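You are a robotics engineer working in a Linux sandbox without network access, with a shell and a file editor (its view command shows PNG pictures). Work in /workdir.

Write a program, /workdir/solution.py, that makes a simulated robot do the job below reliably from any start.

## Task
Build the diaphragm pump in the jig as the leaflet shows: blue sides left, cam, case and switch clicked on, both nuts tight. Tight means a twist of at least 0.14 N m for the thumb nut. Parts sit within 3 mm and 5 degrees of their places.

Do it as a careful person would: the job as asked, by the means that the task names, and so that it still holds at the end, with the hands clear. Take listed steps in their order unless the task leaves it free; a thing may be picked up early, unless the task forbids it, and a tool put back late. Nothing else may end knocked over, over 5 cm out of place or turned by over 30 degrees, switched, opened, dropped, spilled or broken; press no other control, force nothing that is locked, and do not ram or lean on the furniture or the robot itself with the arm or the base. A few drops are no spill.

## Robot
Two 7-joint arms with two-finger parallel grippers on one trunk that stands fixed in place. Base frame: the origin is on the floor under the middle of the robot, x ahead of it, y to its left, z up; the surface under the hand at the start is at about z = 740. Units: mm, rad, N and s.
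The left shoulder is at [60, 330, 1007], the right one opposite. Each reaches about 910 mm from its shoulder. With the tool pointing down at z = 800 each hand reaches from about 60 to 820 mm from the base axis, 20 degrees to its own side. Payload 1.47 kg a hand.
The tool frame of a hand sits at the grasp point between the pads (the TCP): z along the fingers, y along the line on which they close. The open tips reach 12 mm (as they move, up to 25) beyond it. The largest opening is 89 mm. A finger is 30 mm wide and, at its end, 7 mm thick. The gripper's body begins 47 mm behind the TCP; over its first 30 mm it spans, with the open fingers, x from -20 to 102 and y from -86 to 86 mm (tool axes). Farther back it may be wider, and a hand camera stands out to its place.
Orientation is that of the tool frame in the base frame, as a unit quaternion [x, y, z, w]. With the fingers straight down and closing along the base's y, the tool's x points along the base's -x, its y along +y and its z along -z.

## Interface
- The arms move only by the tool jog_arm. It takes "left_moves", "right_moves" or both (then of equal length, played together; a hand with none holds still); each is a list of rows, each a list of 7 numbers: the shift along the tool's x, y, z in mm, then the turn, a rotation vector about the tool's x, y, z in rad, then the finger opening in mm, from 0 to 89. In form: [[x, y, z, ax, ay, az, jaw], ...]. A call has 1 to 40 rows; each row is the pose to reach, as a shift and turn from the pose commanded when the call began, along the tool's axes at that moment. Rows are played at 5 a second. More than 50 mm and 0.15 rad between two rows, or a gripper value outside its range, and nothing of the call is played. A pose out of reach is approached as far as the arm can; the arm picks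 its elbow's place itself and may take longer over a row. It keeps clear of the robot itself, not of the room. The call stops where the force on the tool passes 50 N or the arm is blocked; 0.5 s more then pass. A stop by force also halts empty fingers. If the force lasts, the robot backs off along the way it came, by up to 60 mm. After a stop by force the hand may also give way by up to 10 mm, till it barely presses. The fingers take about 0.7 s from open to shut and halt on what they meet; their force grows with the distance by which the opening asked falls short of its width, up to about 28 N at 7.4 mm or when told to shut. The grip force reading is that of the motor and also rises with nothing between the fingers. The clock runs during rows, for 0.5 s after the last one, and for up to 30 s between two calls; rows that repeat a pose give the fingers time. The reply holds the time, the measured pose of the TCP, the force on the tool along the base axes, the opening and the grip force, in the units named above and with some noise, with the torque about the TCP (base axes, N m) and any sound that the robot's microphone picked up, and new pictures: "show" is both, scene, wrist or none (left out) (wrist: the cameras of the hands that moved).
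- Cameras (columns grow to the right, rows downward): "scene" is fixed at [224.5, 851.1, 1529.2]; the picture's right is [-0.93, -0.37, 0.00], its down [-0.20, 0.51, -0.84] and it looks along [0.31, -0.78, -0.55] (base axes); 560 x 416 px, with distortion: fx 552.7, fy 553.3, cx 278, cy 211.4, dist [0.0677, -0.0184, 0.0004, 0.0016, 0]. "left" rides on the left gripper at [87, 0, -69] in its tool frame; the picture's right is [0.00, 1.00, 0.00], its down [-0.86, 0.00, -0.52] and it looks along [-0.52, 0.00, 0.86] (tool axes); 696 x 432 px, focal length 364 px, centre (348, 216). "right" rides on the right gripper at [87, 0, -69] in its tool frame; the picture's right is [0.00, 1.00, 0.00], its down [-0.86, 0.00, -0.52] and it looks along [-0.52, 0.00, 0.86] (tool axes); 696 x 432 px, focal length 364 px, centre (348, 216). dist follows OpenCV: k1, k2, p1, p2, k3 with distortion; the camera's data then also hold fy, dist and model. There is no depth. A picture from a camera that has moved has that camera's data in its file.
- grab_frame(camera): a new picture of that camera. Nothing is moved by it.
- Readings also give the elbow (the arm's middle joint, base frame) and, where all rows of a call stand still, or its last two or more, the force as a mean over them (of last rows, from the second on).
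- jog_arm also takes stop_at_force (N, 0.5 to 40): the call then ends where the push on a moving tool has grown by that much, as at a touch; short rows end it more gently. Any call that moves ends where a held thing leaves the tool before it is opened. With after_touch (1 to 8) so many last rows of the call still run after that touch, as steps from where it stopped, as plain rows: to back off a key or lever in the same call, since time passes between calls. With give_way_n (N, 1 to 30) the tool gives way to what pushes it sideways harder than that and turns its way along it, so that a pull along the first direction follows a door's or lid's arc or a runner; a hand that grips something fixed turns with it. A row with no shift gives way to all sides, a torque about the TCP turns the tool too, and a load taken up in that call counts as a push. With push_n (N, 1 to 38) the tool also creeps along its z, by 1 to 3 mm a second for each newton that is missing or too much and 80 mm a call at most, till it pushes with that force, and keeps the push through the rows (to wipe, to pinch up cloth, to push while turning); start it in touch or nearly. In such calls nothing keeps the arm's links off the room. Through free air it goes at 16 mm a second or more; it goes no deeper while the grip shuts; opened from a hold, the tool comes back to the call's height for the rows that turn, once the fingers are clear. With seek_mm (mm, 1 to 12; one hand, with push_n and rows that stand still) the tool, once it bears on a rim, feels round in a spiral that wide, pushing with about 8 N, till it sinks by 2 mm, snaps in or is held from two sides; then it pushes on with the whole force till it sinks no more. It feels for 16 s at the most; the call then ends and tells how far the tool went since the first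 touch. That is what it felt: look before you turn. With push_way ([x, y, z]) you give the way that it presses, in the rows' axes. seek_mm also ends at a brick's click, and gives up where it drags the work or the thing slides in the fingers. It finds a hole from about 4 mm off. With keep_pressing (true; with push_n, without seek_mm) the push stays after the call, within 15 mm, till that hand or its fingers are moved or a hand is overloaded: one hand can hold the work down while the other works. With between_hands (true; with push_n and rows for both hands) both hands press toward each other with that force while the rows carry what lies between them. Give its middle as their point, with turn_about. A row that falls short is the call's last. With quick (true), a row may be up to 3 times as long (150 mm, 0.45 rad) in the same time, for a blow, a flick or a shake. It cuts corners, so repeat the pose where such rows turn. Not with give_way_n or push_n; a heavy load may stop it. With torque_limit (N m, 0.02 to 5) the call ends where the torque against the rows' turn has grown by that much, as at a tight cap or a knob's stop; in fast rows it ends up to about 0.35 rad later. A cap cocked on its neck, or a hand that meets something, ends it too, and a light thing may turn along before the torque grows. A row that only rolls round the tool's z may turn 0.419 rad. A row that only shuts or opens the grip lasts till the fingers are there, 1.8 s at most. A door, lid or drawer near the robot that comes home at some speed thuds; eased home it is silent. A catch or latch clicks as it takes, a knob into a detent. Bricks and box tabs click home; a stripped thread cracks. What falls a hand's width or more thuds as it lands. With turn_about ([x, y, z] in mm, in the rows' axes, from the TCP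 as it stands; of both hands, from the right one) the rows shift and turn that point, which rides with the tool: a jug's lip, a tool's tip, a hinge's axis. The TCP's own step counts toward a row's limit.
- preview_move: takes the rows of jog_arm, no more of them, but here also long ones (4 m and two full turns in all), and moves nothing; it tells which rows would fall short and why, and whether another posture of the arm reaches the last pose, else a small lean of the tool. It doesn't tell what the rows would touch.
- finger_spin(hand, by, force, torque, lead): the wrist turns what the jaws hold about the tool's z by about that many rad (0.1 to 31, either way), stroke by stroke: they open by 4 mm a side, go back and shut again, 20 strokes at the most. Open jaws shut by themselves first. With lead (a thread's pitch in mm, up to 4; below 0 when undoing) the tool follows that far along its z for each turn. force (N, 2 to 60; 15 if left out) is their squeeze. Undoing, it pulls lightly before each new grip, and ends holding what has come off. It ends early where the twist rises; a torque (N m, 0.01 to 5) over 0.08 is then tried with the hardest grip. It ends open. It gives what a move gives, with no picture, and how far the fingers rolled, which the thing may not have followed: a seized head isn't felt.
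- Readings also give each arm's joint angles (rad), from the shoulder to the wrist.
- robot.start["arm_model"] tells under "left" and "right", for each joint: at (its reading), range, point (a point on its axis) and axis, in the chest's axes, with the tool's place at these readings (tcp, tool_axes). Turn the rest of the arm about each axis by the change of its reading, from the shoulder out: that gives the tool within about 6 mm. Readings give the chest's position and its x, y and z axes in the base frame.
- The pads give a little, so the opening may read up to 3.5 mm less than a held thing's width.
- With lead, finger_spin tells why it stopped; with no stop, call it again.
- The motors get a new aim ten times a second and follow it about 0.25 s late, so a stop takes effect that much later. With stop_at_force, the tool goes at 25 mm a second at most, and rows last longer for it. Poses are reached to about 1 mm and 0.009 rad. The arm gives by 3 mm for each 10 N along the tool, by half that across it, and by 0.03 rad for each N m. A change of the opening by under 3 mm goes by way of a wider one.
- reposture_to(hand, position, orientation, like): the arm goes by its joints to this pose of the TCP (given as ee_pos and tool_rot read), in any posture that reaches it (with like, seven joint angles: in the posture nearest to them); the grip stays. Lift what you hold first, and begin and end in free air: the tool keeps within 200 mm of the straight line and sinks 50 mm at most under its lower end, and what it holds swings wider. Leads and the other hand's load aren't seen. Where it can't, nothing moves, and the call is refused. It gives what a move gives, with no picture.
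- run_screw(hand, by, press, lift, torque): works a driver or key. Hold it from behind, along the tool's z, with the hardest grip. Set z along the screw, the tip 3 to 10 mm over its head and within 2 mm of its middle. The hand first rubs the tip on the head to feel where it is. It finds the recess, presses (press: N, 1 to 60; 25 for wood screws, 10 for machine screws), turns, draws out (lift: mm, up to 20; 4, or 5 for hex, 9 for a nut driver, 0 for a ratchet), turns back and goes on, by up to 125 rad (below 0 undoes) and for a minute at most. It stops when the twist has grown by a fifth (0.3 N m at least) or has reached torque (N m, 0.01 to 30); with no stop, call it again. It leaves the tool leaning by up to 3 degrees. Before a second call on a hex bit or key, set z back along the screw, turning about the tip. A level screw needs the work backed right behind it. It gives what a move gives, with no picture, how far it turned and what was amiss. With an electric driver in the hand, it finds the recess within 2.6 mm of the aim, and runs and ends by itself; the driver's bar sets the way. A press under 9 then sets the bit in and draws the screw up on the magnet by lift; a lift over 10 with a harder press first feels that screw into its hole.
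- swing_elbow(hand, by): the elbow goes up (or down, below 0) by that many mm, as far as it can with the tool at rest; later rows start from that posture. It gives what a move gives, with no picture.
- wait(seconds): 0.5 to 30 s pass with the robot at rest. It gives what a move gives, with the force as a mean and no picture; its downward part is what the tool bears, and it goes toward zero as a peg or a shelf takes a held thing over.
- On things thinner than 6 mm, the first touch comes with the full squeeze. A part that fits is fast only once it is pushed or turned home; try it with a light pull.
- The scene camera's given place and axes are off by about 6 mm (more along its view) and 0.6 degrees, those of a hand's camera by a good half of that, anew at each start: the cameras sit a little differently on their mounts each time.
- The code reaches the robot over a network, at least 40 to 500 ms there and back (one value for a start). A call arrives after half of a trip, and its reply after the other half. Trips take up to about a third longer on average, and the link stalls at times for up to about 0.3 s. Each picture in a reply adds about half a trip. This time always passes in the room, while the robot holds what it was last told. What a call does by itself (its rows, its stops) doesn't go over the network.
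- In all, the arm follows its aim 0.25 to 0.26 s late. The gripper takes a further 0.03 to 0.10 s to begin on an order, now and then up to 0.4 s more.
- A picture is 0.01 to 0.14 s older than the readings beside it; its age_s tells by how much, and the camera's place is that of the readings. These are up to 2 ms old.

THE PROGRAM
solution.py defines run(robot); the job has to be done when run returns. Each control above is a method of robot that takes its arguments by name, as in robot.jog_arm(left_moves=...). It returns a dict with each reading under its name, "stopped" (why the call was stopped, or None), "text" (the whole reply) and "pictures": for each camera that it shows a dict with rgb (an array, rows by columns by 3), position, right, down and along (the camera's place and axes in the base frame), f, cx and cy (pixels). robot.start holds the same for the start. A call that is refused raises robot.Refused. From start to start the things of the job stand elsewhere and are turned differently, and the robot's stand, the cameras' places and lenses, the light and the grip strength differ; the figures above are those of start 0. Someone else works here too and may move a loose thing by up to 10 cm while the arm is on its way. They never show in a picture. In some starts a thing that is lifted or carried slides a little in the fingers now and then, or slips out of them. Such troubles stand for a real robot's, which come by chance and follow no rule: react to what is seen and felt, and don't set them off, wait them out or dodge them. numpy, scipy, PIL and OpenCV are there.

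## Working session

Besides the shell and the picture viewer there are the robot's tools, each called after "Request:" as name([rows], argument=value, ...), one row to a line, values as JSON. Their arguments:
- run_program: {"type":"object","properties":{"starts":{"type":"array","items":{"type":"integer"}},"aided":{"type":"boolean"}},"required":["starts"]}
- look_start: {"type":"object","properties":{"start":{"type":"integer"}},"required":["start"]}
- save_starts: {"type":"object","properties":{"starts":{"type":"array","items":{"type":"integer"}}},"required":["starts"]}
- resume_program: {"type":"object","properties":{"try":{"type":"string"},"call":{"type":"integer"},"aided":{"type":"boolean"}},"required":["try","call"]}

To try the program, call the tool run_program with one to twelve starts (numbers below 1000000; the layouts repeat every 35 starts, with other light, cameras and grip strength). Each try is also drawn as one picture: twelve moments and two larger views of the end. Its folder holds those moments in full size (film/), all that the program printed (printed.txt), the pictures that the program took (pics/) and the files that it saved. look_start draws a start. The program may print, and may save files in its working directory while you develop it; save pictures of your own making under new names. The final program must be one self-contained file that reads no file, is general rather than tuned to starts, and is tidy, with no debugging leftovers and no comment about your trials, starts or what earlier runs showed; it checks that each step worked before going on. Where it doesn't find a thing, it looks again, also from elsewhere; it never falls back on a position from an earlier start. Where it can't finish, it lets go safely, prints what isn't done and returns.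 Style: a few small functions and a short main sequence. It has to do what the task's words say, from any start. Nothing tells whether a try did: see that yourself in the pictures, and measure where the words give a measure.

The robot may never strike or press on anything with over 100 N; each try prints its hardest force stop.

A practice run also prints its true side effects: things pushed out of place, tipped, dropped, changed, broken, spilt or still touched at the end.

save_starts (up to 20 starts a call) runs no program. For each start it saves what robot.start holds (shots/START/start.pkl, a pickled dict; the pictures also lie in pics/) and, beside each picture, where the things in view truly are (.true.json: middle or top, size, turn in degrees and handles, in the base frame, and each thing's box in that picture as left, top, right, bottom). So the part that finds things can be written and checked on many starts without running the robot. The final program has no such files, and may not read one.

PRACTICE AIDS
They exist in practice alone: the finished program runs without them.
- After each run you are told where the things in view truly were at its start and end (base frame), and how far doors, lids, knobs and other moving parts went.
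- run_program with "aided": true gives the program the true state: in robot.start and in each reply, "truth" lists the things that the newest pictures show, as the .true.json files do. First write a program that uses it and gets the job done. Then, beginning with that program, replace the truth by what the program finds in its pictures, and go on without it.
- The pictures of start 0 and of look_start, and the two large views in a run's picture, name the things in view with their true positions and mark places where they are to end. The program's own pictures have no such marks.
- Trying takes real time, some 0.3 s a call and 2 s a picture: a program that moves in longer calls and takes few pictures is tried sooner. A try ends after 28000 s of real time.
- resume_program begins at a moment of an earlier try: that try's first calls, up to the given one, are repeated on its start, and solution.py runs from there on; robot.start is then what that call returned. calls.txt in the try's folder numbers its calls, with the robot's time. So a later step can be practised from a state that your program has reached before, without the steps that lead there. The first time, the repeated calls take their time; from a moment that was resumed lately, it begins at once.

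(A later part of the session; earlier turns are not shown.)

```bash
cd /workdir && ls -la . src dev && wc -l src/* && cat src/a_model.py
```

```text
.:
total 100
drwxr-xr-x 10 agent agent  4096 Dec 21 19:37 .
drwxr-xr-x 22 root  root   4096 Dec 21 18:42 ..
drwxr-xr-x  2 agent agent  4096 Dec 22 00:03 __pycache__
drwxr-xr-x  2 agent agent  4096 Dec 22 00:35 dev
drwxr-xr-x  2 agent agent  4096 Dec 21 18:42 pics
drwxr-xr-x 62 agent agent  4096 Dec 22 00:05 runs
drwxr-xr-x 37 agent agent  4096 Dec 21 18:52 shots
-rw-r--r--  1 agent agent 57917 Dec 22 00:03 solution.py
drwxr-xr-x  2 agent agent  4096 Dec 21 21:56 src
drwxr-xr-x  3 agent agent  4096 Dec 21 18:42 start0
drwxr-xr-x  2 agent agent  4096 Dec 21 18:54 view

dev:
total 180
drwxr-xr-x  2 agent agent 4096 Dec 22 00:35 .
drwxr-xr-x 10 agent agent 4096 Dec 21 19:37 ..
-rwxr-xr-x  1 agent agent  192 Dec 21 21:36 b.sh
-rw-r--r--  1 agent agent 2216 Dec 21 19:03 base.py
-rw-r--r--  1 agent agent 2276 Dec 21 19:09 c1.py
-rw-r--r--  1 agent agent 8821 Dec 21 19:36 cal7.pkl
-rw-r--r--  1 agent agent 1290 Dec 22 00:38 drops.py
-rw-r--r--  1 agent agent 3116 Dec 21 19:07 edge.py
-rw-r--r--  1 agent agent 3573 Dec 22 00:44 est.py
-rw-r--r--  1 agent agent 4692 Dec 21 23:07 harness.py
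-rw-r--r--  1 agent agent  196 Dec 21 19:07 he0_left.pkl
-rw-r--r--  1 agent agent  196 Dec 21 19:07 he0_right.pkl
-rw-r--r--  1 agent agent  577 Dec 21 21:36 hook.py
-rw-r--r--  1 agent agent 1159 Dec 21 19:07 j1.py
-rw-r--r--  1 agent agent 2589 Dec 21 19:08 j2.py
-rwxr-xr-x  1 agent agent  182 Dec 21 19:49 lg.sh
-rw-r--r--  1 agent agent 1293 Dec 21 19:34 lib.py
-rw-r--r--  1 agent agent  393 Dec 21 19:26 logv.py
-rw-r--r--  1 agent agent  618 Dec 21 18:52 mont.py
-rw-r--r--  1 agent agent  217 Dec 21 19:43 mv.py
-rw-r--r--  1 agent agent  803 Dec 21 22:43 rs.py
-rw-r--r--  1 agent agent  225 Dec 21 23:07 sm.sh
-rw-r--r--  1 agent agent 1794 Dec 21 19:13 t1.py
-rw-r--r--  1 agent agent  787 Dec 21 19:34 t2.py
-rw-r--r--  1 agent agent  368 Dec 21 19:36 t3.py
-rw-r--r--  1 agent agent  527 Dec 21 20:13 t4.py
-rw-r--r--  1 agent agent 1116 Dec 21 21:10 t5.py
-rw-r--r--  1 agent agent  478 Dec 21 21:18 t6.py
-rw-r--r--  1 agent agent  762 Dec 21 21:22 t7.py
-rw-r--r--  1 agent agent 1584 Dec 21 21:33 t8.py
-rw-r--r--  1 agent agent  936 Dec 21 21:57 t9.py
-rw-r--r--  1 agent agent  534 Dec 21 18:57 v1.py
-rw-r--r--  1 agent agent  621 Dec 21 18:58 v2.py
-rw-r--r--  1 agent agent 1288 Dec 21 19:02 v3.py
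-rw-r--r--  1 agent agent 1087 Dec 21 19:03 v4.py
-rw-r--r--  1 agent agent  719 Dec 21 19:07 v5.py
-rw-r--r--  1 agent agent  977 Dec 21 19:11 v6.py
-rw-r--r--  1 agent agent  470 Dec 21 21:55 vc.py
-rw-r--r--  1 agent agent 1046 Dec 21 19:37 x0.py
-rw-r--r--  1 agent agent  577 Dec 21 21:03 x1.py
-rw-r--r--  1 agent agent 2286 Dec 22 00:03 x_drop.py
-rw-r--r--  1 agent agent 3531 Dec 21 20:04 xlib.py

src:
total 72
drwxr-xr-x  2 agent agent  4096 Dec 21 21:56 .
drwxr-xr-x 10 agent agent  4096 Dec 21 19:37 ..
-rw-r--r--  1 agent agent 12716 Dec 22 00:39 a_model.py
-rw-r--r--  1 agent agent  9772 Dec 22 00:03 b_see.py
-rw-r--r--  1 agent agent  8181 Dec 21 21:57 c_hand.py
-rw-r--r--  1 agent agent  6306 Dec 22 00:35 d_bench.py
-rw-r--r--  1 agent agent  3080 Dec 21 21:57 e_plan.py
-rw-r--r--  1 agent agent 13194 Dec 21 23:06 f_work.py
  300 src/a_model.py
  195 src/b_see.py
  165 src/c_hand.py
  112 src/d_bench.py
   66 src/e_plan.py
  257 src/f_work.py
 1095 total
"""Builds the diaphragm pump in its jig, as the leaflet shows. Units: mm, rad, N.

A pose is a 4 x 4 matrix. A part's frame sits in the middle of its underside; in the built
pump all frames are parallel to the jig's, whose y axis points to the blue side.
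"""
from dataclasses import dataclass, field
from functools import cache, cached_property
from itertools import chain, pairwise, product

import cv2
import numpy as np
from numpy.linalg import inv, norm
from scipy.optimize import least_squares
from scipy.spatial.transform import Rotation

TABLE = 740.0
TURN = 2 * np.pi
QUARTER = TURN / 4
FLIP = np.diag([-1.0, 1.0, -1.0, 1.0])          # turns an upright frame into a tool that points down


class Trouble(Exception):
    """A step did not work out."""


# ---------------------------------------------------------------- geometry

def pose(x=0.0, y=0.0, z=0.0, yaw=0.0):
    return twist([x, y, z, 0, 0, yaw])


def twist(step):
    """The pose given by a shift and a rotation vector."""
    matrix = np.eye(4)
    matrix[:3, :3] = cv2.Rodrigues(np.array(step[3:], float))[0]
    matrix[:3, 3] = step[:3]
    return matrix


def untwist(matrix):
    return np.r_[matrix[:3, 3], Rotation.from_matrix(matrix[:3, :3]).as_rotvec()]


def apply(matrix, points):
    points = np.asarray(points)
    return (points.reshape(-1, 3) @ matrix[:3, :3].T + matrix[:3, 3]).reshape(points.shape)


def yaw_of(matrix):
    return np.arctan2(-matrix[0, 1], matrix[1, 1])


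def tilt_of(matrix):
    return np.arccos(min(1.0, abs(matrix[2, 2])))


def apart(one, other):
    """The level distance between two poses."""
    return norm(one[:2, 3] - other[:2, 3])


def raised(matrix, by):
    return pose(z=by) @ matrix


def grid(*axes):
    return np.stack(np.meshgrid(*axes, indexing="ij"), -1).reshape(-1, len(axes))


def ring(radius, z, centre=(0, 0), count=24):
    angles = (np.arange(count) + 0.5) * TURN / count
    return np.c_[centre[0] + radius * np.cos(angles), centre[1] + radius * np.sin(angles), np.full(count, z)]


def oblong(half_x, half_y, z, corner=0.5, count=64):
    """The outline of a rectangle with round corners."""
    rays = ring(1, 0, count=count)[:, :2]
    half = np.array([half_x, half_y])
    points = rays / np.abs(rays / half).max(1, keepdims=True)
    core = np.clip(points, corner - half, half - corner)
    return np.c_[core + corner * (points - core) / norm(points - core, axis=1, keepdims=True), np.full(count, z)]


def flatted(radius, half, z, count=48):
    """The outline of a disc with two flats that face along x."""
    points = ring(radius, z, count=count)
    points[:, :2] *= np.minimum(1, half / np.abs(points[:, :1]))
    return points


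def edges(*loops):
    """Pairs of a point and the direction of the outline there, without the sharp corners."""
    pairs = []
    for loop in loops:
        ahead, behind = np.roll(loop, -1, 0) - loop, loop - np.roll(loop, 1, 0)
        ahead, behind = (v / norm(v, axis=1, keepdims=True) for v in (ahead, behind))
        pairs.append(np.stack([loop, ahead + behind], 1)[(ahead * behind).sum(1) > 0.84])
    return np.concatenate(pairs)


def turned(colour, *profile, centre=(0, 0)):
    """The bands (colour, loop, next loop) of a round body; its profile (radius, z) runs out, up and in."""
    return [(colour, ring(*one, centre), ring(*other, centre)) for one, other in pairwise(profile)]


def block(colour, top, low=0.0):
    """The bands of an upright block with this top rim."""
    bottom, middle = top * (1, 1, 0) + (0, 0, low), top.mean(0) * (1, 1, 0)
    loops = (bottom * (0, 0, 1) + middle, bottom, top, top * (0, 0, 1) + middle)
    return [(colour, one, other) for one, other in pairwise(loops)]


def tip_reach(opening):
    """How far the finger tips stand beyond the TCP."""
    return np.sqrt(55 ** 2 - (opening / 2 - 9) ** 2) - 29.7


def spots(z, *places):
    return np.array([(x, y, z) for x, y in places], float)


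# ---------------------------------------------------------------- the parts

STUDS = ((-19, 19), (19, -19))
BLUE_POCKET, RED_POCKET = (0, 11), (0, -11)
FREE_CORNERS = ((19, 19), (-19, -19))


@dataclass(frozen=True)
class Grip:
    """A way to hold a part: the fingers close along its y axis turned by the angle."""
    angle: float
    width: float
    low: float                      # height of the finger tips over the part's underside
    aside: float = 0.0              # shift of the fingers along their own breadth

    def tool(self, lean=0.0):
        """The tool's pose in the part's frame; a lean tips it over the fingers' lower corner."""
        corner = -15 * np.sign(lean)
        tipped = twist([corner + np.clip(30 * lean, -10, 10), 0, 0, 0, -lean, 0]) @ pose(-corner, 0, tip_reach(self.width))
        return pose(yaw=self.angle) @ pose(self.aside, 0, self.low) @ tipped @ FLIP


def both_ways(angles, width, low, aside=0.0):
    """Each grip with the camera on the one side and on the other."""
    return [Grip(angle + flip, width, low, aside * np.cos(flip)) for angle in angles for flip in (0, np.pi)]


@dataclass(eq=False)
class Kind:
    """What one sort of part looks like, and how it can be carried."""
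    name: str
    symmetry: int                   # turns that look alike; 0 for a round part
    outline: np.ndarray             # the rim of its main top face
    waist: float                    # the height at which its widest stretch begins
    bands: list                     # its whole surface; the first band has the main colour
    marks: list                     # (colour, points) on its top; the first set looks alike at any turn
    edges: np.ndarray               # sharp lines, for the exact pose
    grips: list = field(default_factory=list)

    @property
    def height(self):
        return self.outline[0, 2]

    @property
    def colour(self):
        return self.bands[0][0]

    @cached_property
    def points(self):
        return np.concatenate([loop for _, *loops in self.bands for loop in loops])

    @property
    def radius(self):
        return norm(self.points[:, :2], axis=1).max()

    @property
    def middle(self):
        return np.array([0, 0, (self.waist + self.height) / 2])

    @property
    def turns(self):
        count = self.symmetry or 32
        return [pose(yaw=TURN * k / count) for k in range(count)]

    @cached_property
    def skin(self):
        """Patches of the surface: their colours, places, and normals times areas. Markings count threefold."""
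        patches = []
        for colour, one, other in self.bands:
            rows = int(7 * norm(other - one, axis=1).max() / self.radius) + 1
            for share in (np.arange(rows) + 0.5) / rows:
                loop = one + share * (other - one)
                areas = np.cross(np.roll(loop, -1, 0) - np.roll(loop, 1, 0), other - one) / (2 * rows)
                patches += zip([colour] * len(loop), loop, areas * (1 if colour == self.colour else 3))
        return [np.array(column) for column in zip(*patches)]


def square(colour, height):
    return block(colour, oblong(26, 26, height, 5, 40))


def plate(name, symmetry, height, bands, marks, lines=(), grips=both_ways((0, QUARTER), 52, 3)):
    outline = oblong(26, 26, height, 5)
    holes = [ring(2.9, height, stud, 14) for stud in STUDS]
    return Kind(name, symmetry, outline, 0, bands, marks, edges(outline, *holes, *lines), grips)


def valve(name, colour):
    bands = (turned(colour, (0, 0), (7, 0), (7, 3.3)) + turned("black", (7, 3.3), (7, 4.7))
             + turned(colour, (7, 4.7), (7, 16), (4, 16)) + turned("black", (4, 16), (0, 16)))
    marks = [("dark", ring(1.8, 16, count=4)), (colour, ring(5.7, 14.5, count=12))]
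    return Kind(name, 0, ring(7, 16), 0, bands, marks, edges(ring(4, 16)), [Grip(0, 14, 4)])


def brass(name, radius, height, bore, *hub):
    bands = turned("brass", (0, 0), *hub, (radius, height), (0, height))
    marks = [("brass", ring(bore + 2, height, count=8)), ("brass", ring(radius - 2, height, count=12))]
    lines = edges(ring(radius, height, count=32), ring(bore, height, count=16))
    return Kind(name, 0, ring(radius, height), hub[-1][1], bands, marks, lines, [Grip(0, round(2 * radius), 2.5)])


JIG = Kind(
    "jig", 1, oblong(36, 58, 6), 0,
    block("light", oblong(36, 58, 6)) + block("light", oblong(30, 34, 30), 6) + block("light", oblong(31, 52, 10), 6)
    + block("blue", oblong(14, 10, 6.1) + (0, 46, 0), 6) + block("red", oblong(14, 10, 6.1) - (0, 46, 0), 6),
    [("light", ring(24, 30, count=12)), ("blue", oblong(10, 4, 6, count=8) + (0, 50, 0)),
     ("red", oblong(10, 4, 6, count=8) - (0, 50, 0)), ("light", oblong(27, 31, 30, count=24))],
    edges(oblong(30.1, 34.1, 30), oblong(36, 57.9, 6), flatted(18.4, 15.4, 30),
          oblong(14, 10, 6, count=40) + (0, 46, 0), oblong(14, 10, 6, count=40) - (0, 46, 0)))
MOTOR = Kind(
    "motor", 2, flatted(18, 15, 50), 0,
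    block("light", flatted(18, 15, 50, 32)) + [("black", flatted(18, 15, 2.5, 32), flatted(18, 15, 7.5, 32))]
    + turned("light", (6.5, 50), (6.5, 53), (2, 53), (2, 64)),
    [("light", ring(10, 50, count=8)), ("light", flatted(16, 13, 50, 24))],
    edges(flatted(18, 14.9, 49.3), ring(6.5, 53)), both_ways([QUARTER], 30, 30) + both_ways([0], 36, 30))
CAM = brass("cam", 8, 11, 1.9, (8, 0))
CASE = Kind(
    "crank case", 2, oblong(26, 26, 20.3, 5), 0,
    square("dark", 20.3) + [band for stud in STUDS for band in turned("light", (2.5, 20.3), (2.5, 71), centre=stud)],
    [("dark", ring(22, 20, count=12)),
     *(("light", np.array([(*stud, z) for z in (32, 42, 52, 62)])) for stud in STUDS),
     ("dark", oblong(24, 24, 20, 5, 24))],
    edges(oblong(26, 26, 20.3, 5), ring(19.8, 20.3, count=32)), both_ways((0, QUARTER), 52, 9))
WOBBLE = Kind(
    "wobble plate", 0, ring(17, 17), 8,
    turned("orange", (0, 0), (12, 0), (12, 5), (17, 8), (17, 17), (0, 17)) + turned("light", (13, 17), (9, 17)),
    [("orange", ring(4, 17, count=6)), ("orange", ring(15, 17, count=16))],
    edges(ring(17, 16, count=48)), [Grip(0, 34, 7)])
HOLDER = plate(
    "diaphragm holder", 2, 14, square("light", 14) + turned("dark", (20, 14), (0, 14)),
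    [("dark", ring(17.5, 14, count=12)), ("light", oblong(23.5, 23.5, 14, 2, 24)),
     ("light", spots(14, *FREE_CORNERS))], [ring(20.2, 14, count=40)])
VALVE_PLATE = plate(
    "valve plate", 1, 12,
    square("light", 12) + turned("blue", (10, 12), (7, 12), centre=BLUE_POCKET) + turned("red", (10, 12), (7, 12), centre=RED_POCKET),
    [("light", ring(23.5, 12, count=12)), ("blue", ring(8.6, 12, BLUE_POCKET, 8)),
     ("red", ring(8.6, 12, RED_POCKET, 8)), ("light", oblong(23.5, 23.5, 12, 2, 24))],
    [ring(10, 12, pocket) for pocket in (BLUE_POCKET, RED_POCKET)])
BLUE_VALVE = valve("blue inlet valve", "blue")
RED_VALVE = valve("red outlet valve", "red")
HEAD = plate(
    "pump head", 1, 16,
    square("dark", 16) + turned("dark", (5, 16), (5, 23), (0, 23))
    + block("blue", oblong(6, 8.5, 14, count=12) + (0, 34.5, 0), 2) + block("red", oblong(6, 8.5, 14, count=12) - (0, 34.5, 0), 2),
    [("dark", ring(14, 16, count=12)), ("blue", spots(11, (0, 36), (0, 39), (0, 41))),
     ("red", spots(11, (0, -36), (0, -39), (0, -41))), ("dark", oblong(24, 24, 16, 5, 24))],
    grips=both_ways([QUARTER], 52, 3) + both_ways((0, np.pi), 52, 3, 25))
NUT = brass("thumb nut", 10.8, 14, 2.7, (5.5, 0), (5.5, 4), (10.8, 4))
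SWITCH = Kind(
    "pressure switch", 0, ring(11, 22), 0,
    turned("green", (0, 0), (11, 0), (11, 22), (7, 27), (3.5, 27)) + turned("light", (3.5, 27), (0, 27)),
    [("light", ring(1.5, 26.5, count=4)), ("green", ring(6.5, 26, count=12))],
    edges(ring(3.5, 26.6)), [Grip(0, 22, 6)])


@dataclass(eq=False)
class Step:
    """One picture of the leaflet: a part, its seat in the jig's frame and the grips that fit there."""
    kind: Kind
    seat: np.ndarray
    entry: float                    # how far over its seat the part first meets the pump
    grips: list
    clicks: bool = False


ANY_ANGLE = np.arange(4) * QUARTER / 2
STEPS = [
    Step(MOTOR, pose(z=6), 24, MOTOR.grips[:2]),
    Step(CAM, pose(z=59), 11, both_ways(ANY_ANGLE, 16, 2.5), clicks=True),
    Step(CASE, pose(z=50), 20, CASE.grips, clicks=True),
    Step(WOBBLE, pose(z=64), 7, both_ways([-QUARTER / 2], 34, 9.5)),
    Step(HOLDER, pose(z=70), 51, HOLDER.grips),
    Step(VALVE_PLATE, pose(z=84), 37, VALVE_PLATE.grips),
    Step(BLUE_VALVE, pose(*BLUE_POCKET, 90), 6, both_ways([0.7], 14, 8.8, 11)),
    Step(RED_VALVE, pose(*RED_POCKET, 90), 6, both_ways([0.7], 14, 8.8, -11)),
    Step(HEAD, pose(z=96), 25, HEAD.grips[:2]),
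    *(Step(NUT, pose(*stud, 112), 9, both_ways(ANY_ANGLE, 22, 7)) for stud in STUDS),
    Step(SWITCH, pose(z=112), 7, both_ways([-QUARTER / 2], 22, 6), clicks=True),
]
```

```bash
cd /workdir && cat src/b_see.py
```

```text
# ---------------------------------------------------------------- seeing

# Each colour as (brightness, red over green, blue over green), in logs, against the green mat.
COLOURS = {
    "mat": [(0, 0, 0), (-0.6, 0.02, 0.02), (0.35, 0.08, 0.05)],
    "light": [(0.65, 0.31, 0.17), (1.0, 0.31, 0.15)],
    "dark": [(-0.15, 0.32, 0.17), (-0.7, 0.3, 0.17)],
    "red": [(0, 1.1, 0.07), (0.4, 0.85, 0.15)],
    "blue": [(0.1, -0.1, 0.65), (0.5, 0.05, 0.5)],
    "orange": [(0.55, 0.74, -0.45)],
    "brass": [(0.2, 0.55, -0.7), (0.7, 0.45, -0.3)],
    "green": [(0.35, -0.18, -0.22)],
}


def colour_shares(rgb):
    """For each colour, a map of how surely each pixel has it."""
    logs = np.log(cv2.GaussianBlur(rgb.astype(np.float32), (0, 0), 0.6) + 8)
    tone = np.dstack([logs.mean(2), logs[..., 0] - logs[..., 1], logs[..., 2] - logs[..., 1]])
    greenish = (tone[..., 1] < -0.15) & (tone[..., 2] < 0.08)
    if greenish.any():
        tone -= np.median(tone[greenish], axis=0)
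    gaps = np.array([np.min([((tone - np.float32(sample)) ** 2) @ np.float32([0.12, 1, 1]) for sample in samples], 0)
                     for samples in COLOURS.values()])
    shares = np.exp((gaps.min(0) - gaps) / 0.02)
    return dict(zip(COLOURS, np.float16(shares / shares.sum(0))))


class View:
    """A hand camera's picture, with the pose that the tool had."""

    def __init__(self, picture, tool, mount, opening):
        self.rgb = picture["rgb"]
        self.focal, self.centre = picture["f"], np.array([picture["cx"], picture["cy"]]) - 0.5
        self.tool, self.mount = tool, mount
        self.clear = np.ones(self.rgb.shape[:2], np.uint8)
        self.colours = colour_shares(self.rgb)
        for side in (-1, 1):
            for outer, short in ((9, -0.5), (30, 38)):
                corners = grid((-16, 16), side * (opening / 2 + np.array([-1, outer])), (-60, tip_reach(opening) - short))
                self.hide(apply(tool, corners))

    @property
    def eye(self):
        return (self.tool @ self.mount)[:3, 3]

    def project(self, points, mount=None):
        seen = apply(inv(self.tool @ (self.mount if mount is None else mount)), points)
        return seen[..., :2] / np.maximum(seen[..., 2:], 1) * self.focal + self.centre

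    def hide(self, points):
        """Leaves out the part of the picture that a thing covers."""
        cv2.fillConvexPoly(self.clear, cv2.convexHull(np.int32(self.project(points))), 0)
        for share in self.colours.values():
            share *= self.clear

    def sample(self, layer, points):
        """A map's values at points of the room; nought outside the picture."""
        column, row = np.moveaxis(np.rint(self.project(points)).astype(int), -1, 0)
        inside = (row >= 0) & (row < layer.shape[0]) & (column >= 0) & (column < layer.shape[1])
        return np.float32(layer[row * inside, column * inside] * inside)


def laid_out(points, places):
    """The points of a part for each of many places (x, y, yaw)."""
    cos, sin = np.cos(places[:, 2:]), np.sin(places[:, 2:])
    x, y = points[:, 0], points[:, 1]
    return np.stack([places[:, :1] + cos * x - sin * y, places[:, 1:2] + sin * x + cos * y,
                     np.broadcast_to(points[:, 2] + TABLE, (len(places), len(points)))], -1)


def likeness(view, kind, places):
    """How well the colours fit the part at each place, from 0 to 1."""
    score = np.ones(len(places))
    for colour, points in kind.marks:
        live = score > 0.06
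        score[live] *= view.sample(view.colours[colour], laid_out(points, places[live])).mean(1)
    live = score > 0.06
    rim = kind.outline[::2] * (1, 1, 0)
    around = laid_out(rim * (1 + 2.5 / norm(rim, axis=1, keepdims=True)), places[live])
    outward = around[..., :2] - places[live, None, :2]
    around[..., 2] += kind.height * ((outward * (view.eye[:2] - around[..., :2])).sum(-1) < 0)
    score[live] *= view.sample(view.clear - view.colours[kind.marks[-1][0]], around).mean(1) ** 2
    return score * live


def detect(view, kind, places, count=1):
    """The best few (likeness, pose) of a part that stands on the table at one of the places (x, y)."""
    places = np.c_[places, np.zeros(len(places))]
    colour, points = kind.marks[0]
    for probes, least in ((points[:1], 0.05), (points[::3], 0.2), (points, 0.45)):
        places = places[view.sample(view.colours[colour], laid_out(probes, places)).mean(1) > least]
    beyond = ring(kind.radius + 6, kind.height, count=12)
    places = places[view.sample(view.colours[colour], laid_out(beyond, places)).mean(1) < 0.55]
    yaws = np.arange(0, TURN / kind.symmetry, 0.1) if kind.symmetry else [0.0]
    scores = np.array([likeness(view, kind, places + (0, 0, yaw)) for yaw in yaws])
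    places[:, 2], scores = np.take(yaws, scores.argmax(0)), scores.max(0)
    shifts = np.linspace(-2, 2, 7)
    fine = grid(shifts, shifts, np.linspace(-0.1, 0.1, 9) if kind.symmetry else [0])
    found = []
    while len(found) < count and scores.any():
        best = places[scores.argmax()]
        near = likeness(view, kind, best + fine)
        x, y, yaw = np.average(best + fine, 0, (near / near.max()) ** 20)
        found.append((near.max(), pose(x, y, TABLE, yaw)))
        scores[norm(places[:, :2] - best[:2], axis=1) < kind.radius] = 0
    return found


def trace(view, mount, lines, reach):
    """Looks across each expected edge for the real one: its pixels, normals and whether it showed."""
    pixels = view.project(lines[:, 0], mount)
    along = view.project(lines[:, 0] + 0.01 * lines[:, 1], mount) - pixels
    along /= norm(along, axis=1, keepdims=True) + 1e-12
    across = along[:, ::-1] * (1, -1)
    steps = np.arange(-reach - 1, reach + 1.01, 0.25)
    cuts = [np.float32(pixels[:, None] + across[:, None] * steps[:, None] + along[:, None] * by) for by in (-1, 0, 1)]
    profile = np.mean([cv2.remap(np.float32(view.rgb), cut, None, cv2.INTER_CUBIC) for cut in cuts], 0)
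    slope, steps = norm(profile[:, 6:] - profile[:, :-6], axis=2), steps[3:-3]
    peak = (slope * np.exp(-0.5 * (steps / reach) ** 2))[:, 1:-1].argmax(1) + 1
    before, top, after = (slope[np.arange(len(peak)), peak + by] for by in (-1, 0, 1))
    offset = steps[peak] + 0.25 * np.clip(0.5 * (after - before) / np.maximum(2 * top - before - after, 1e-6), -1, 1)
    clear = cv2.remap(view.clear, cuts[1], None, cv2.INTER_NEAREST).all(1)
    showed = (top > 4 + 0.08 * profile.mean((1, 2))) & (top >= np.maximum(before, after))
    return pixels + across * offset[:, None], across, clear & showed, clear


def fit(views, lines, guess, spread, mount_spread=None, reaches=(4, 3, 2, 1.5)):
    """Moves a guessed pose (and the camera's mount, if asked) till the edges lie on the pictures'.

    The spreads tell how far off each of the six coordinates may be. Returns the pose, the mount
    and the share of the unhidden edges that were met.
    """
    scale = np.r_[spread, () if mount_spread is None else mount_spread]

    def state(values):
        moved = values * scale
        part = guess @ twist(moved[:6])
        mount = views[0].mount if mount_spread is None else views[0].mount @ twist(moved[6:])
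        return part, mount

    def misses(values):
        part, mount = state(values)
        points = apply(part, lines[:, 0])
        return np.concatenate([((view.project(points, mount) - pixels) * across).sum(1)[showed]
                               for view, (pixels, across, showed, _) in zip(views, traces)])

    def softened(values):
        miss = misses(values)
        return np.r_[np.sign(miss) * soft * np.sqrt(np.log1p((miss / soft) ** 2)), 0.5 * values]

    values = np.zeros(len(scale))
    for reach in reaches:
        part, mount = state(values)
        placed = np.stack([apply(part, lines[:, 0]), lines[:, 1] @ part[:3, :3].T], 1)
        traces, soft = [trace(view, mount, placed, reach) for view in views], reach / 4
        values = least_squares(softened, values, max_nfev=12).x
    met = (np.abs(misses(values)) < 0.8).sum() / max(8, sum(clear.sum() for *_, clear in traces))
    return (*state(values), met)


def spread(kind, shift, height, tilt):
    """How far off a guessed pose may be, for fit."""
    return [shift, shift, height, tilt, tilt, 0.05 if kind.symmetry else 1e-6]


def bareness(views, kind, place):
    """How much bare mat the pictures show where a part should be."""
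    top = apply(place, ring(0.6 * kind.radius, kind.height))
    return max(view.sample(view.colours["mat"], top).mean() for view in views)


def find(views, kind, places):
    """The pose at which both the colours and the edges show a part standing on the table, or None."""
    best, found = 0.2, None
    for view in views:
        for alike, guess in detect(view, kind, places, 2):
            if alike > max(best, 0.35) and bareness(views, kind, guess) < 0.5:
                place, _, met = fit([view], kind.edges, guess, spread(kind, 1.5, 0.1, 0.001), reaches=(3, 2, 1.5))
                if alike * met > best:
                    best, found = alike * met, pose(*place[:2, 3], TABLE, yaw_of(place))
    return found


def slide(before, after, outline):
    """By how many rows a held part has moved between two pictures, and how alike it looks there."""
    mask = np.zeros_like(before.clear)
    cv2.fillConvexPoly(mask, cv2.convexHull(np.int32(before.project(outline))), 1)
    rows, columns = np.nonzero((cv2.dilate(mask, np.ones((5, 5))) & before.clear)[:-25])
    first, second = (np.tanh(norm(cv2.Sobel(np.log(cv2.GaussianBlur(np.float32(view.rgb), (0, 0), 0.8) + 20), -1, 0, 1), axis=2) / 0.8)
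                     for view in (before, after))
    scores = [np.corrcoef(first[rows, columns], second[rows + by, columns])[0, 1] for by in range(-25, 26)]
    return np.argmax(scores) - 25, max(scores)
```

```bash
cd /workdir && cat src/c_hand.py src/d_bench.py
```

```text
# ---------------------------------------------------------------- the hands

WRIST_BACK, WRIST_ASIDE, ARM_REACH = 246.8, 76.0, 645.0
ROLL_RANGE = (0.1, TURN - 1.2)                  # the wrist's free turn, from the arm's heading
ELBOW_OUT = [-1.2, 0.8, 1.5, 2.1, -0.8, 1.1, -2.4]


class Hand:
    """One arm with its gripper and camera."""

    def __init__(self, robot, side):
        self.robot, self.side, self.sign = robot, side, 1 if side == "left" else -1
        start = robot.start
        self.shoulder = np.add(start["chest position"], start["arm_model"][side]["point"][0])
        self.heard = []
        self.note(start)
        self.aim, self.opening = self.tool, 89.0
        self.given_mount = inv(self.tool) @ self.camera_of(start["pictures"][side])
        self.mount = self.given_mount

    @staticmethod
    def camera_of(picture):
        camera = pose(*picture["position"])
        camera[:3, :3] = Rotation.from_matrix(np.c_[picture["right"], picture["down"], picture["along"]]).as_matrix()
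        return camera

    def note(self, reply):
        self.reply, self.width = reply, reply[self.side + "_width"]
        self.tool = pose(*reply[self.side + "_ee_pos"])
        self.tool[:3, :3] = Rotation.from_quat(reply[self.side + "_tool_rot"]).as_matrix()
        self.heard += [word for word in ("snap", "pop") if word in str(reply.get("heard"))]

    def heading(self, place):
        return np.arctan2(place[1] - self.shoulder[1], place[0] - self.shoulder[0])

    def roll(self, tool):
        """The wrist's turn for a tool pose; 0 has the camera on the shoulder's side."""
        return (self.sign * (yaw_of(tool) - self.heading(tool[:2, 3])) + 0.6) % TURN - 0.6

    def upright(self, place, roll):
        return pose(*place, self.heading(place) + self.sign * roll) @ FLIP

    def leaned(self, tool, lean, pivot=None):
        """The pose with the fingers leaning away from the shoulder."""
        heading, pivot = self.heading(tool[:2, 3]), tool[:3, 3] if pivot is None else pivot
        return twist([*pivot, lean * np.sin(heading), -lean * np.cos(heading), 0]) @ pose(*-pivot) @ tool

    def slack(self, tool):
        """How much of the arm's length is left over at a pose."""
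        to_wrist = apply(inv(tool), self.shoulder) + (0, 0, WRIST_BACK)
        return ARM_REACH - np.hypot(to_wrist[2], norm(to_wrist[:2]) - WRIST_ASIDE)

    def strain(self, tool):
        """How awkward a pose is for the arm; infinite if it can't be taken."""
        roll, slack, camera_height = self.roll(tool), self.slack(tool), apply(tool, (104, 0, -47))[2]
        if not ROLL_RANGE[0] < roll < ROLL_RANGE[1] or slack < 4 or camera_height < TABLE + 15:
            return np.inf
        return 0.2 * abs(roll - 1.5) + 20 / slack + 5 * tilt_of(tool)

    def within_reach(self, tool):
        """The pose, leaned as little as the arm's length allows."""
        for lean in np.arange(0, 0.8, 0.01):
            if self.slack(self.leaned(tool, lean)) > 3:
                break
        return self.leaned(tool, lean)

    def play(self, poses, opening=None, **options):
        """Moves through the poses, a row each; tells why it stopped, or None."""
        self.opening = self.opening if opening is None else float(np.clip(opening, 0, 89))
        for first in range(0, len(poses), 40):
            part = poses[first:first + 40]
            rows = [[*untwist(inv(self.aim) @ goal).tolist(), self.opening] for goal in part]
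            self.note(self.robot.jog_arm(**{self.side + "_moves": rows}, **options))
            error = untwist(inv(part[-1]) @ self.tool)
            lost = self.reply["stopped"] or "push_n" in options or norm(error[:3]) > 4 or norm(error[3:]) > 0.03
            self.aim = self.tool if lost else part[-1] @ twist(0.3 * error)
            if self.reply["stopped"]:
                break
        return self.reply["stopped"]

    def line(self, goal, step=25.0):
        """Poses on the straight way from here to the goal."""
        change = untwist(inv(self.aim) @ goal)
        count = int(max(norm(change[:3]) / step, norm(change[3:]) / 0.1)) + 1
        return [self.aim @ twist(change * (k + 1) / count) for k in range(count)]

    def way(self, goal, height):
        """Poses that rise to the height, cross over with the wrist in its range, and sink to the goal."""
        ends = [self.aim, goal]
        places, rolls = np.array([end[:3, 3] for end in ends]), [self.roll(end) for end in ends]
        tilts = np.array([untwist(end @ inv(self.upright(place, roll)))[3:] for end, place, roll in zip(ends, places, rolls)])
        height = max(height, *places[:, 2])
        poses = []
        for (z0, z1), (s0, s1) in (((places[0, 2], height), (0, 0)), ((height, height), (0, 1)), ((height, places[1, 2]), (1, 1))):
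            rows = max(abs(z1 - z0), (s1 - s0) * max(apart(*ends), 300 * abs(rolls[1] - rolls[0]), 400 * norm(tilts[1] - tilts[0]))) / 28
            for share in (1 - np.cos(np.linspace(0, np.pi, int(rows + 1.9))[1:])) / 2:
                s = s0 + share * (s1 - s0)
                place = np.r_[(places[0] + s * (places[1] - places[0]))[:2], z0 + share * (z1 - z0)]
                tool = self.upright(place, rolls[0] + s * (rolls[1] - rolls[0]))
                tool[:3, :3] = twist([0, 0, 0, *(tilts[0] + s * (tilts[1] - tilts[0]))])[:3, :3] @ tool[:3, :3]
                poses.append(self.within_reach(tool))
        return poses + [goal]

    def travel(self, goal, height=0.0, opening=None):
        poses = self.way(goal, height)
        steps = []
        for before, after in zip([self.aim] + poses, poses):
            change = untwist(inv(before) @ after)
            count = int(max(norm(change[:3]) / 48, norm(change[3:]) / 0.14)) + 1
            steps += [before @ twist(change * (k + 1) / count) for k in range(count)]
        if self.play(steps + [goal], opening):
            raise Trouble(f"the {self.side} hand was stopped on its way")
        self.settle(goal, 3)

    def settle(self, goal, within=0.5):
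        """Corrects what is left between the tool and the goal."""
        for _ in range(4):
            error = untwist(inv(goal) @ self.tool)
            if norm(error[:3]) < within and norm(error[3:]) < 0.02 * within:
                return
            self.aim = self.tool
            self.play(self.line(goal, 10) + [goal])
        if norm(error[:3]) > 5 or norm(error[3:]) > 0.06:
            raise Trouble(f"the {self.side} hand did not get where it was going")

    def lower(self, goal, force):
        """Goes to the goal slowly; tells whether it met something on the way."""
        return bool(self.play(self.line(goal, 4) + [goal], stop_at_force=force))

    def rise(self, by):
        self.play(self.line(self.within_reach(raised(self.aim, by)), 12))

    def set_opening(self, opening):
        self.play([self.aim] * 4, opening)

    def holds(self, width):
        return abs(self.width - width) < 3.5 and self.reply[self.side + "_grasp_force"] > 10

    def look(self):
        self.note(self.robot.wait(seconds=0.5))
        picture = self.robot.grab_frame(camera=self.side)["pictures"][self.side]
        tool = self.tool.copy()
        tool[:3, :3] = (self.camera_of(picture) @ inv(self.given_mount))[:3, :3]
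        return View(picture, tool, self.mount, self.width)

    def facing(self, target, distance, roll, lean=0.0):
        """The pose from which the camera looks at the target."""
        for extra in np.arange(0, 0.8, 0.02):
            tool = self.leaned(self.upright(target, roll), lean + extra)
            tool[:3, 3] += target - apply(tool @ self.mount, (0, 0, distance))
            if self.slack(tool) > 3:
                break
        return tool

    @property
    def rest(self):
        return pose(380, 390 * self.sign, 960, self.sign * 0.5) @ FLIP

    def unfold(self):
        """Goes to the resting place with the elbow out, from where the whole table is reached."""
        self.note(self.robot.reposture_to(hand=self.side, position=self.rest[:3, 3].tolist(), like=ELBOW_OUT,
                                          orientation=Rotation.from_matrix(self.rest[:3, :3]).as_quat().tolist()))
        self.aim = self.tool


# ---------------------------------------------------------------- the bench

CORNER, SIZE = np.array([220, -520]), (760, 1040)       # the map's first cell and its extent, a cell a millimetre
BOLDEST_FIRST = (HOLDER, VALVE_PLATE, HEAD, CASE, MOTOR, WOBBLE, SWITCH, CAM, NUT, BLUE_VALVE, RED_VALVE)


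def cells(points):
    """The map's rows and columns for points of the room."""
    index = np.clip(np.rint(points[..., :2] - CORNER).astype(int), 0, np.subtract(SIZE, 1))
    return index[..., 0], index[..., 1]


def disc(radius):
    return cv2.getStructuringElement(cv2.MORPH_ELLIPSE, (2 * radius + 1,) * 2)


@cache
def gripper_points(opening, width):
    """Points on the gripper's lower side, from the opening down to the width, in the tool's frame."""
    tip, inner, outer = tip_reach(width), width / 2 + 2, opening / 2
    paired = [((-15, inner, tip - 40), (15, outer + 8.5, tip)), ((-12, inner, tip - 60), (12, outer + 18, tip - 38)),
              ((-20, 0, -47), (20, outer + 42, -47)), ((20, 0, -47), (104, 24, -47)), ((-42, 0, -77), (42, 55, -77))]
    points = np.concatenate([grid(*(np.linspace(a, b, int(np.ceil((b - a) / 5)) + 1) for a, b in zip(*box))) for box in paired])
    return np.r_[points, points * (1, -1, 1)]


class Bench:
    """What is known of the table: the jig, the pump so far, the loose parts and what is in the way."""

    def __init__(self):
        self.jig = self.pump = None                     # the pump has a little play in the jig
        self.built, self.loose = [], {step: None for step in STEPS}
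        self.mat, self.slopes = np.zeros(SIZE, bool), np.zeros(SIZE, np.float32)

    def things(self, without=None):
        """(kind, pose) of all that stands on the table."""
        loose = [(step.kind, place) for step, place in self.loose.items() if step is not without and place is not None]
        return [(JIG, self.jig), *((step.kind, self.pump @ step.seat) for step in self.built), *loose]

    def chart(self, views):
        """Maps the bare mat. Wide things beside it, like the leaflet, are taken to rise steeply from their rims."""
        ground = grid(*(first + np.arange(0, size, 2) + 0.5 for first, size in zip(CORNER, SIZE)), [TABLE])
        seen = np.max([view.sample(view.colours["mat"], ground) for view in views], 0).reshape(SIZE[0] // 2, -1) > 0.6
        _, labels, sizes, _ = cv2.connectedComponentsWithStats(cv2.morphologyEx(np.uint8(seen), cv2.MORPH_OPEN, disc(1)))
        other = np.uint8(labels != 1 + sizes[1:, cv2.CC_STAT_AREA].argmax())
        wide = other & cv2.dilate(cv2.morphologyEx(other, cv2.MORPH_OPEN, disc(25)), disc(11))
        wide, other = (cv2.resize(mask, SIZE[::-1], interpolation=cv2.INTER_NEAREST) for mask in (wide, other))
        self.mat = other == 0
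        self.slopes = (10 + 1.7 * cv2.distanceTransform(wide, cv2.DIST_L2, 5)) * wide

    def heights(self, things):
        """The map of how high things stand over the table."""
        heights, bands = np.zeros(SIZE, np.float32), []
        for kind, place in things:
            bands += [apply(place, np.r_[one, other]) for _, one, other in kind.bands]
        for band in sorted(bands, key=lambda band: band[:, 2].max()):
            cv2.fillConvexPoly(heights, cv2.convexHull(np.int32(np.c_[cells(band)[::-1]])), band[:, 2].max() - TABLE)
        return np.maximum(heights, self.slopes)

    def gauge(self, without):
        """A function that tells how many millimetres, up to eight, some points keep from the other things."""
        heights, layers = self.heights(self.things(without)), []
        heights[heights == 0] = -100
        for margin in range(1, 9):
            heights = cv2.dilate(heights, disc(1) if margin % 2 else np.ones((3, 3)))
            layers.append(TABLE + heights + margin)
        layers = np.dstack(layers)
        return lambda points: (points[:, 2:] > layers[cells(points)]).all(0).sum()

    def free_spots(self, step):
        """Places of bare mat between the jig and the robot, the roomiest first."""
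        free = self.mat & (self.heights(self.things(step)) == 0)
        room = cv2.distanceTransform(np.uint8(free), cv2.DIST_L2, 5) - step.kind.radius
        places = self.jig[:2, 3] + grid(np.arange(-280, -40, 20), np.arange(-260, 180, 20))
        places = places[room[cells(places)] > 20]
        worth = np.minimum(room[cells(places)], 60) - 0.1 * norm(places - self.jig[:2, 3] + (180, 60), axis=1)
        return [pose(x, y, TABLE) for x, y in places[np.argsort(-worth)]]

    def top_between(self, start, goal):
        """The height of the tallest thing near the straight way between two poses."""
        way = np.linspace(start[:2, 3], goal[:2, 3], 30)
        near = [(kind, place) for kind, place in self.things()
                if norm(way - place[:2, 3], axis=1).min() < kind.radius + 110]
        return max([TABLE + 30] + [apply(place, kind.points)[:, 2].max() for kind, place in near])

    def places(self, kind, things, around=None, radius=None):
        """The spots of the table at which a part could stand."""
        places = grid(*(first + np.arange(0, size, 3 if kind.symmetry else 1.5) for first, size in zip(CORNER, SIZE)))
        if around is not None:
            places = places[norm(places - around[:2, 3], axis=1) < radius]
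        return places[cv2.dilate(np.uint8(self.heights(things) > 0), disc(4))[cells(places)] == 0]

    def hide_pump(self, view):
        for kind, place in self.things()[1:1 + len(self.built)]:
            view.hide(apply(place, kind.points * (1.05, 1.05, 1)))

    def update(self, views):
        """Forgets the places at which the pictures show bare mat, and looks for the parts that have none."""
        for view in views:
            self.hide_pump(view)
        for step, place in self.loose.items():
            if place is not None and bareness(views, step.kind, place) > 0.75:
                self.loose[step] = None
        for step in sorted(self.loose, key=lambda step: BOLDEST_FIRST.index(step.kind)):
            if self.loose[step] is None:
                self.loose[step] = self.find(step, views)

    def find(self, step, views, around=None, radius=None):
        """The pose of a loose part in the pictures, or None."""
        return find(views, step.kind, self.places(step.kind, self.things(step), around, radius))
```

```bash
cd /workdir && cat src/e_plan.py
```

```text
# ---------------------------------------------------------------- planning

SPARE = 13                                      # how much wider than a part the fingers come down
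LEANS = (0, 0.15, -0.15, 0.3, -0.3, 0.45, -0.45, 0.6, -0.6)


@dataclass
class Hold:
    """A hand's hold on a part."""
    hand: Hand
    width: float
    tool: np.ndarray                # the tool's pose in the part's frame
    place: np.ndarray               # the part's pose on the table
    cost: float
    view: View = None               # the picture taken when the fingers had shut


def effort(hand, gauge, width, tool):
    """What it costs to bring the open fingers to a pose; infinite if the arm or the room falls short."""
    strain = hand.strain(tool)
    room = gauge(apply(tool, gripper_points(width + SPARE, width))) if strain < np.inf else 0
    return strain + 0.2 * (8 - room) ** 2 if room > 1 else np.inf


def best_first(holds):
    return sorted((hold for hold in holds if hold.cost < np.inf), key=lambda hold: hold.cost)


def seating_holds(hands, gauge, step, place, seat):
    """The holds with which a part can go from its place right to its seat."""
    holds = []
    for hand, grip in product(hands, step.grips):
        tool = grip.tool()
        seating = hand.strain(raised(seat, step.entry + 5) @ tool)
        if seating < np.inf:
            holds += [Hold(hand, grip.width, tool, place @ turn, seating + effort(hand, gauge, grip.width, place @ turn @ tool))
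                      for turn in step.kind.turns]
    return best_first(holds)


def carrying_holds(hands, gauge, kind, place):
    """All holds with which a part can be taken from its place, with a leaning hand if need be."""
    return best_first(Hold(hand, grip.width, grip.tool(lean), place @ turn, effort(hand, gauge, grip.width, place @ turn @ grip.tool(lean)))
                      for hand, grip, lean, turn in product(hands, kind.grips, LEANS, kind.turns))


def plan(hands, bench, step):
    """The hold to take a part with, and None or the place to set it down at for a better hold."""
    gauge, place, seat = bench.gauge(step), bench.loose[step], bench.pump @ step.seat
    direct = seating_holds(hands, gauge, step, place, seat)
    carrying = [] if direct and direct[0].cost < 5 else carrying_holds(hands, gauge, step.kind, place)
    if direct and (not carrying or direct[0].cost < carrying[0].cost + 4):
        return direct[0], None
    for hold, spot in product(carrying[:3], bench.free_spots(step)[:25]):
        turn = hold.hand.heading(spot[:2, 3]) - hold.hand.heading(place[:2, 3])
        for extra in (0, 0.5, -0.5, 1, -1, 1.6, -1.6, 2.3, -2.3, 3.1):
            goal = spot @ pose(yaw=yaw_of(hold.place) + turn + extra)
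            if effort(hold.hand, gauge, hold.width, goal @ hold.tool) < 5:
                onward = seating_holds(hands, gauge, step, goal, seat)
                if onward and onward[0].cost < 4:
                    return hold, goal
    if direct:
        return direct[0], None
    raise Trouble(f"there is no room to take hold of the {step.kind.name}")
```

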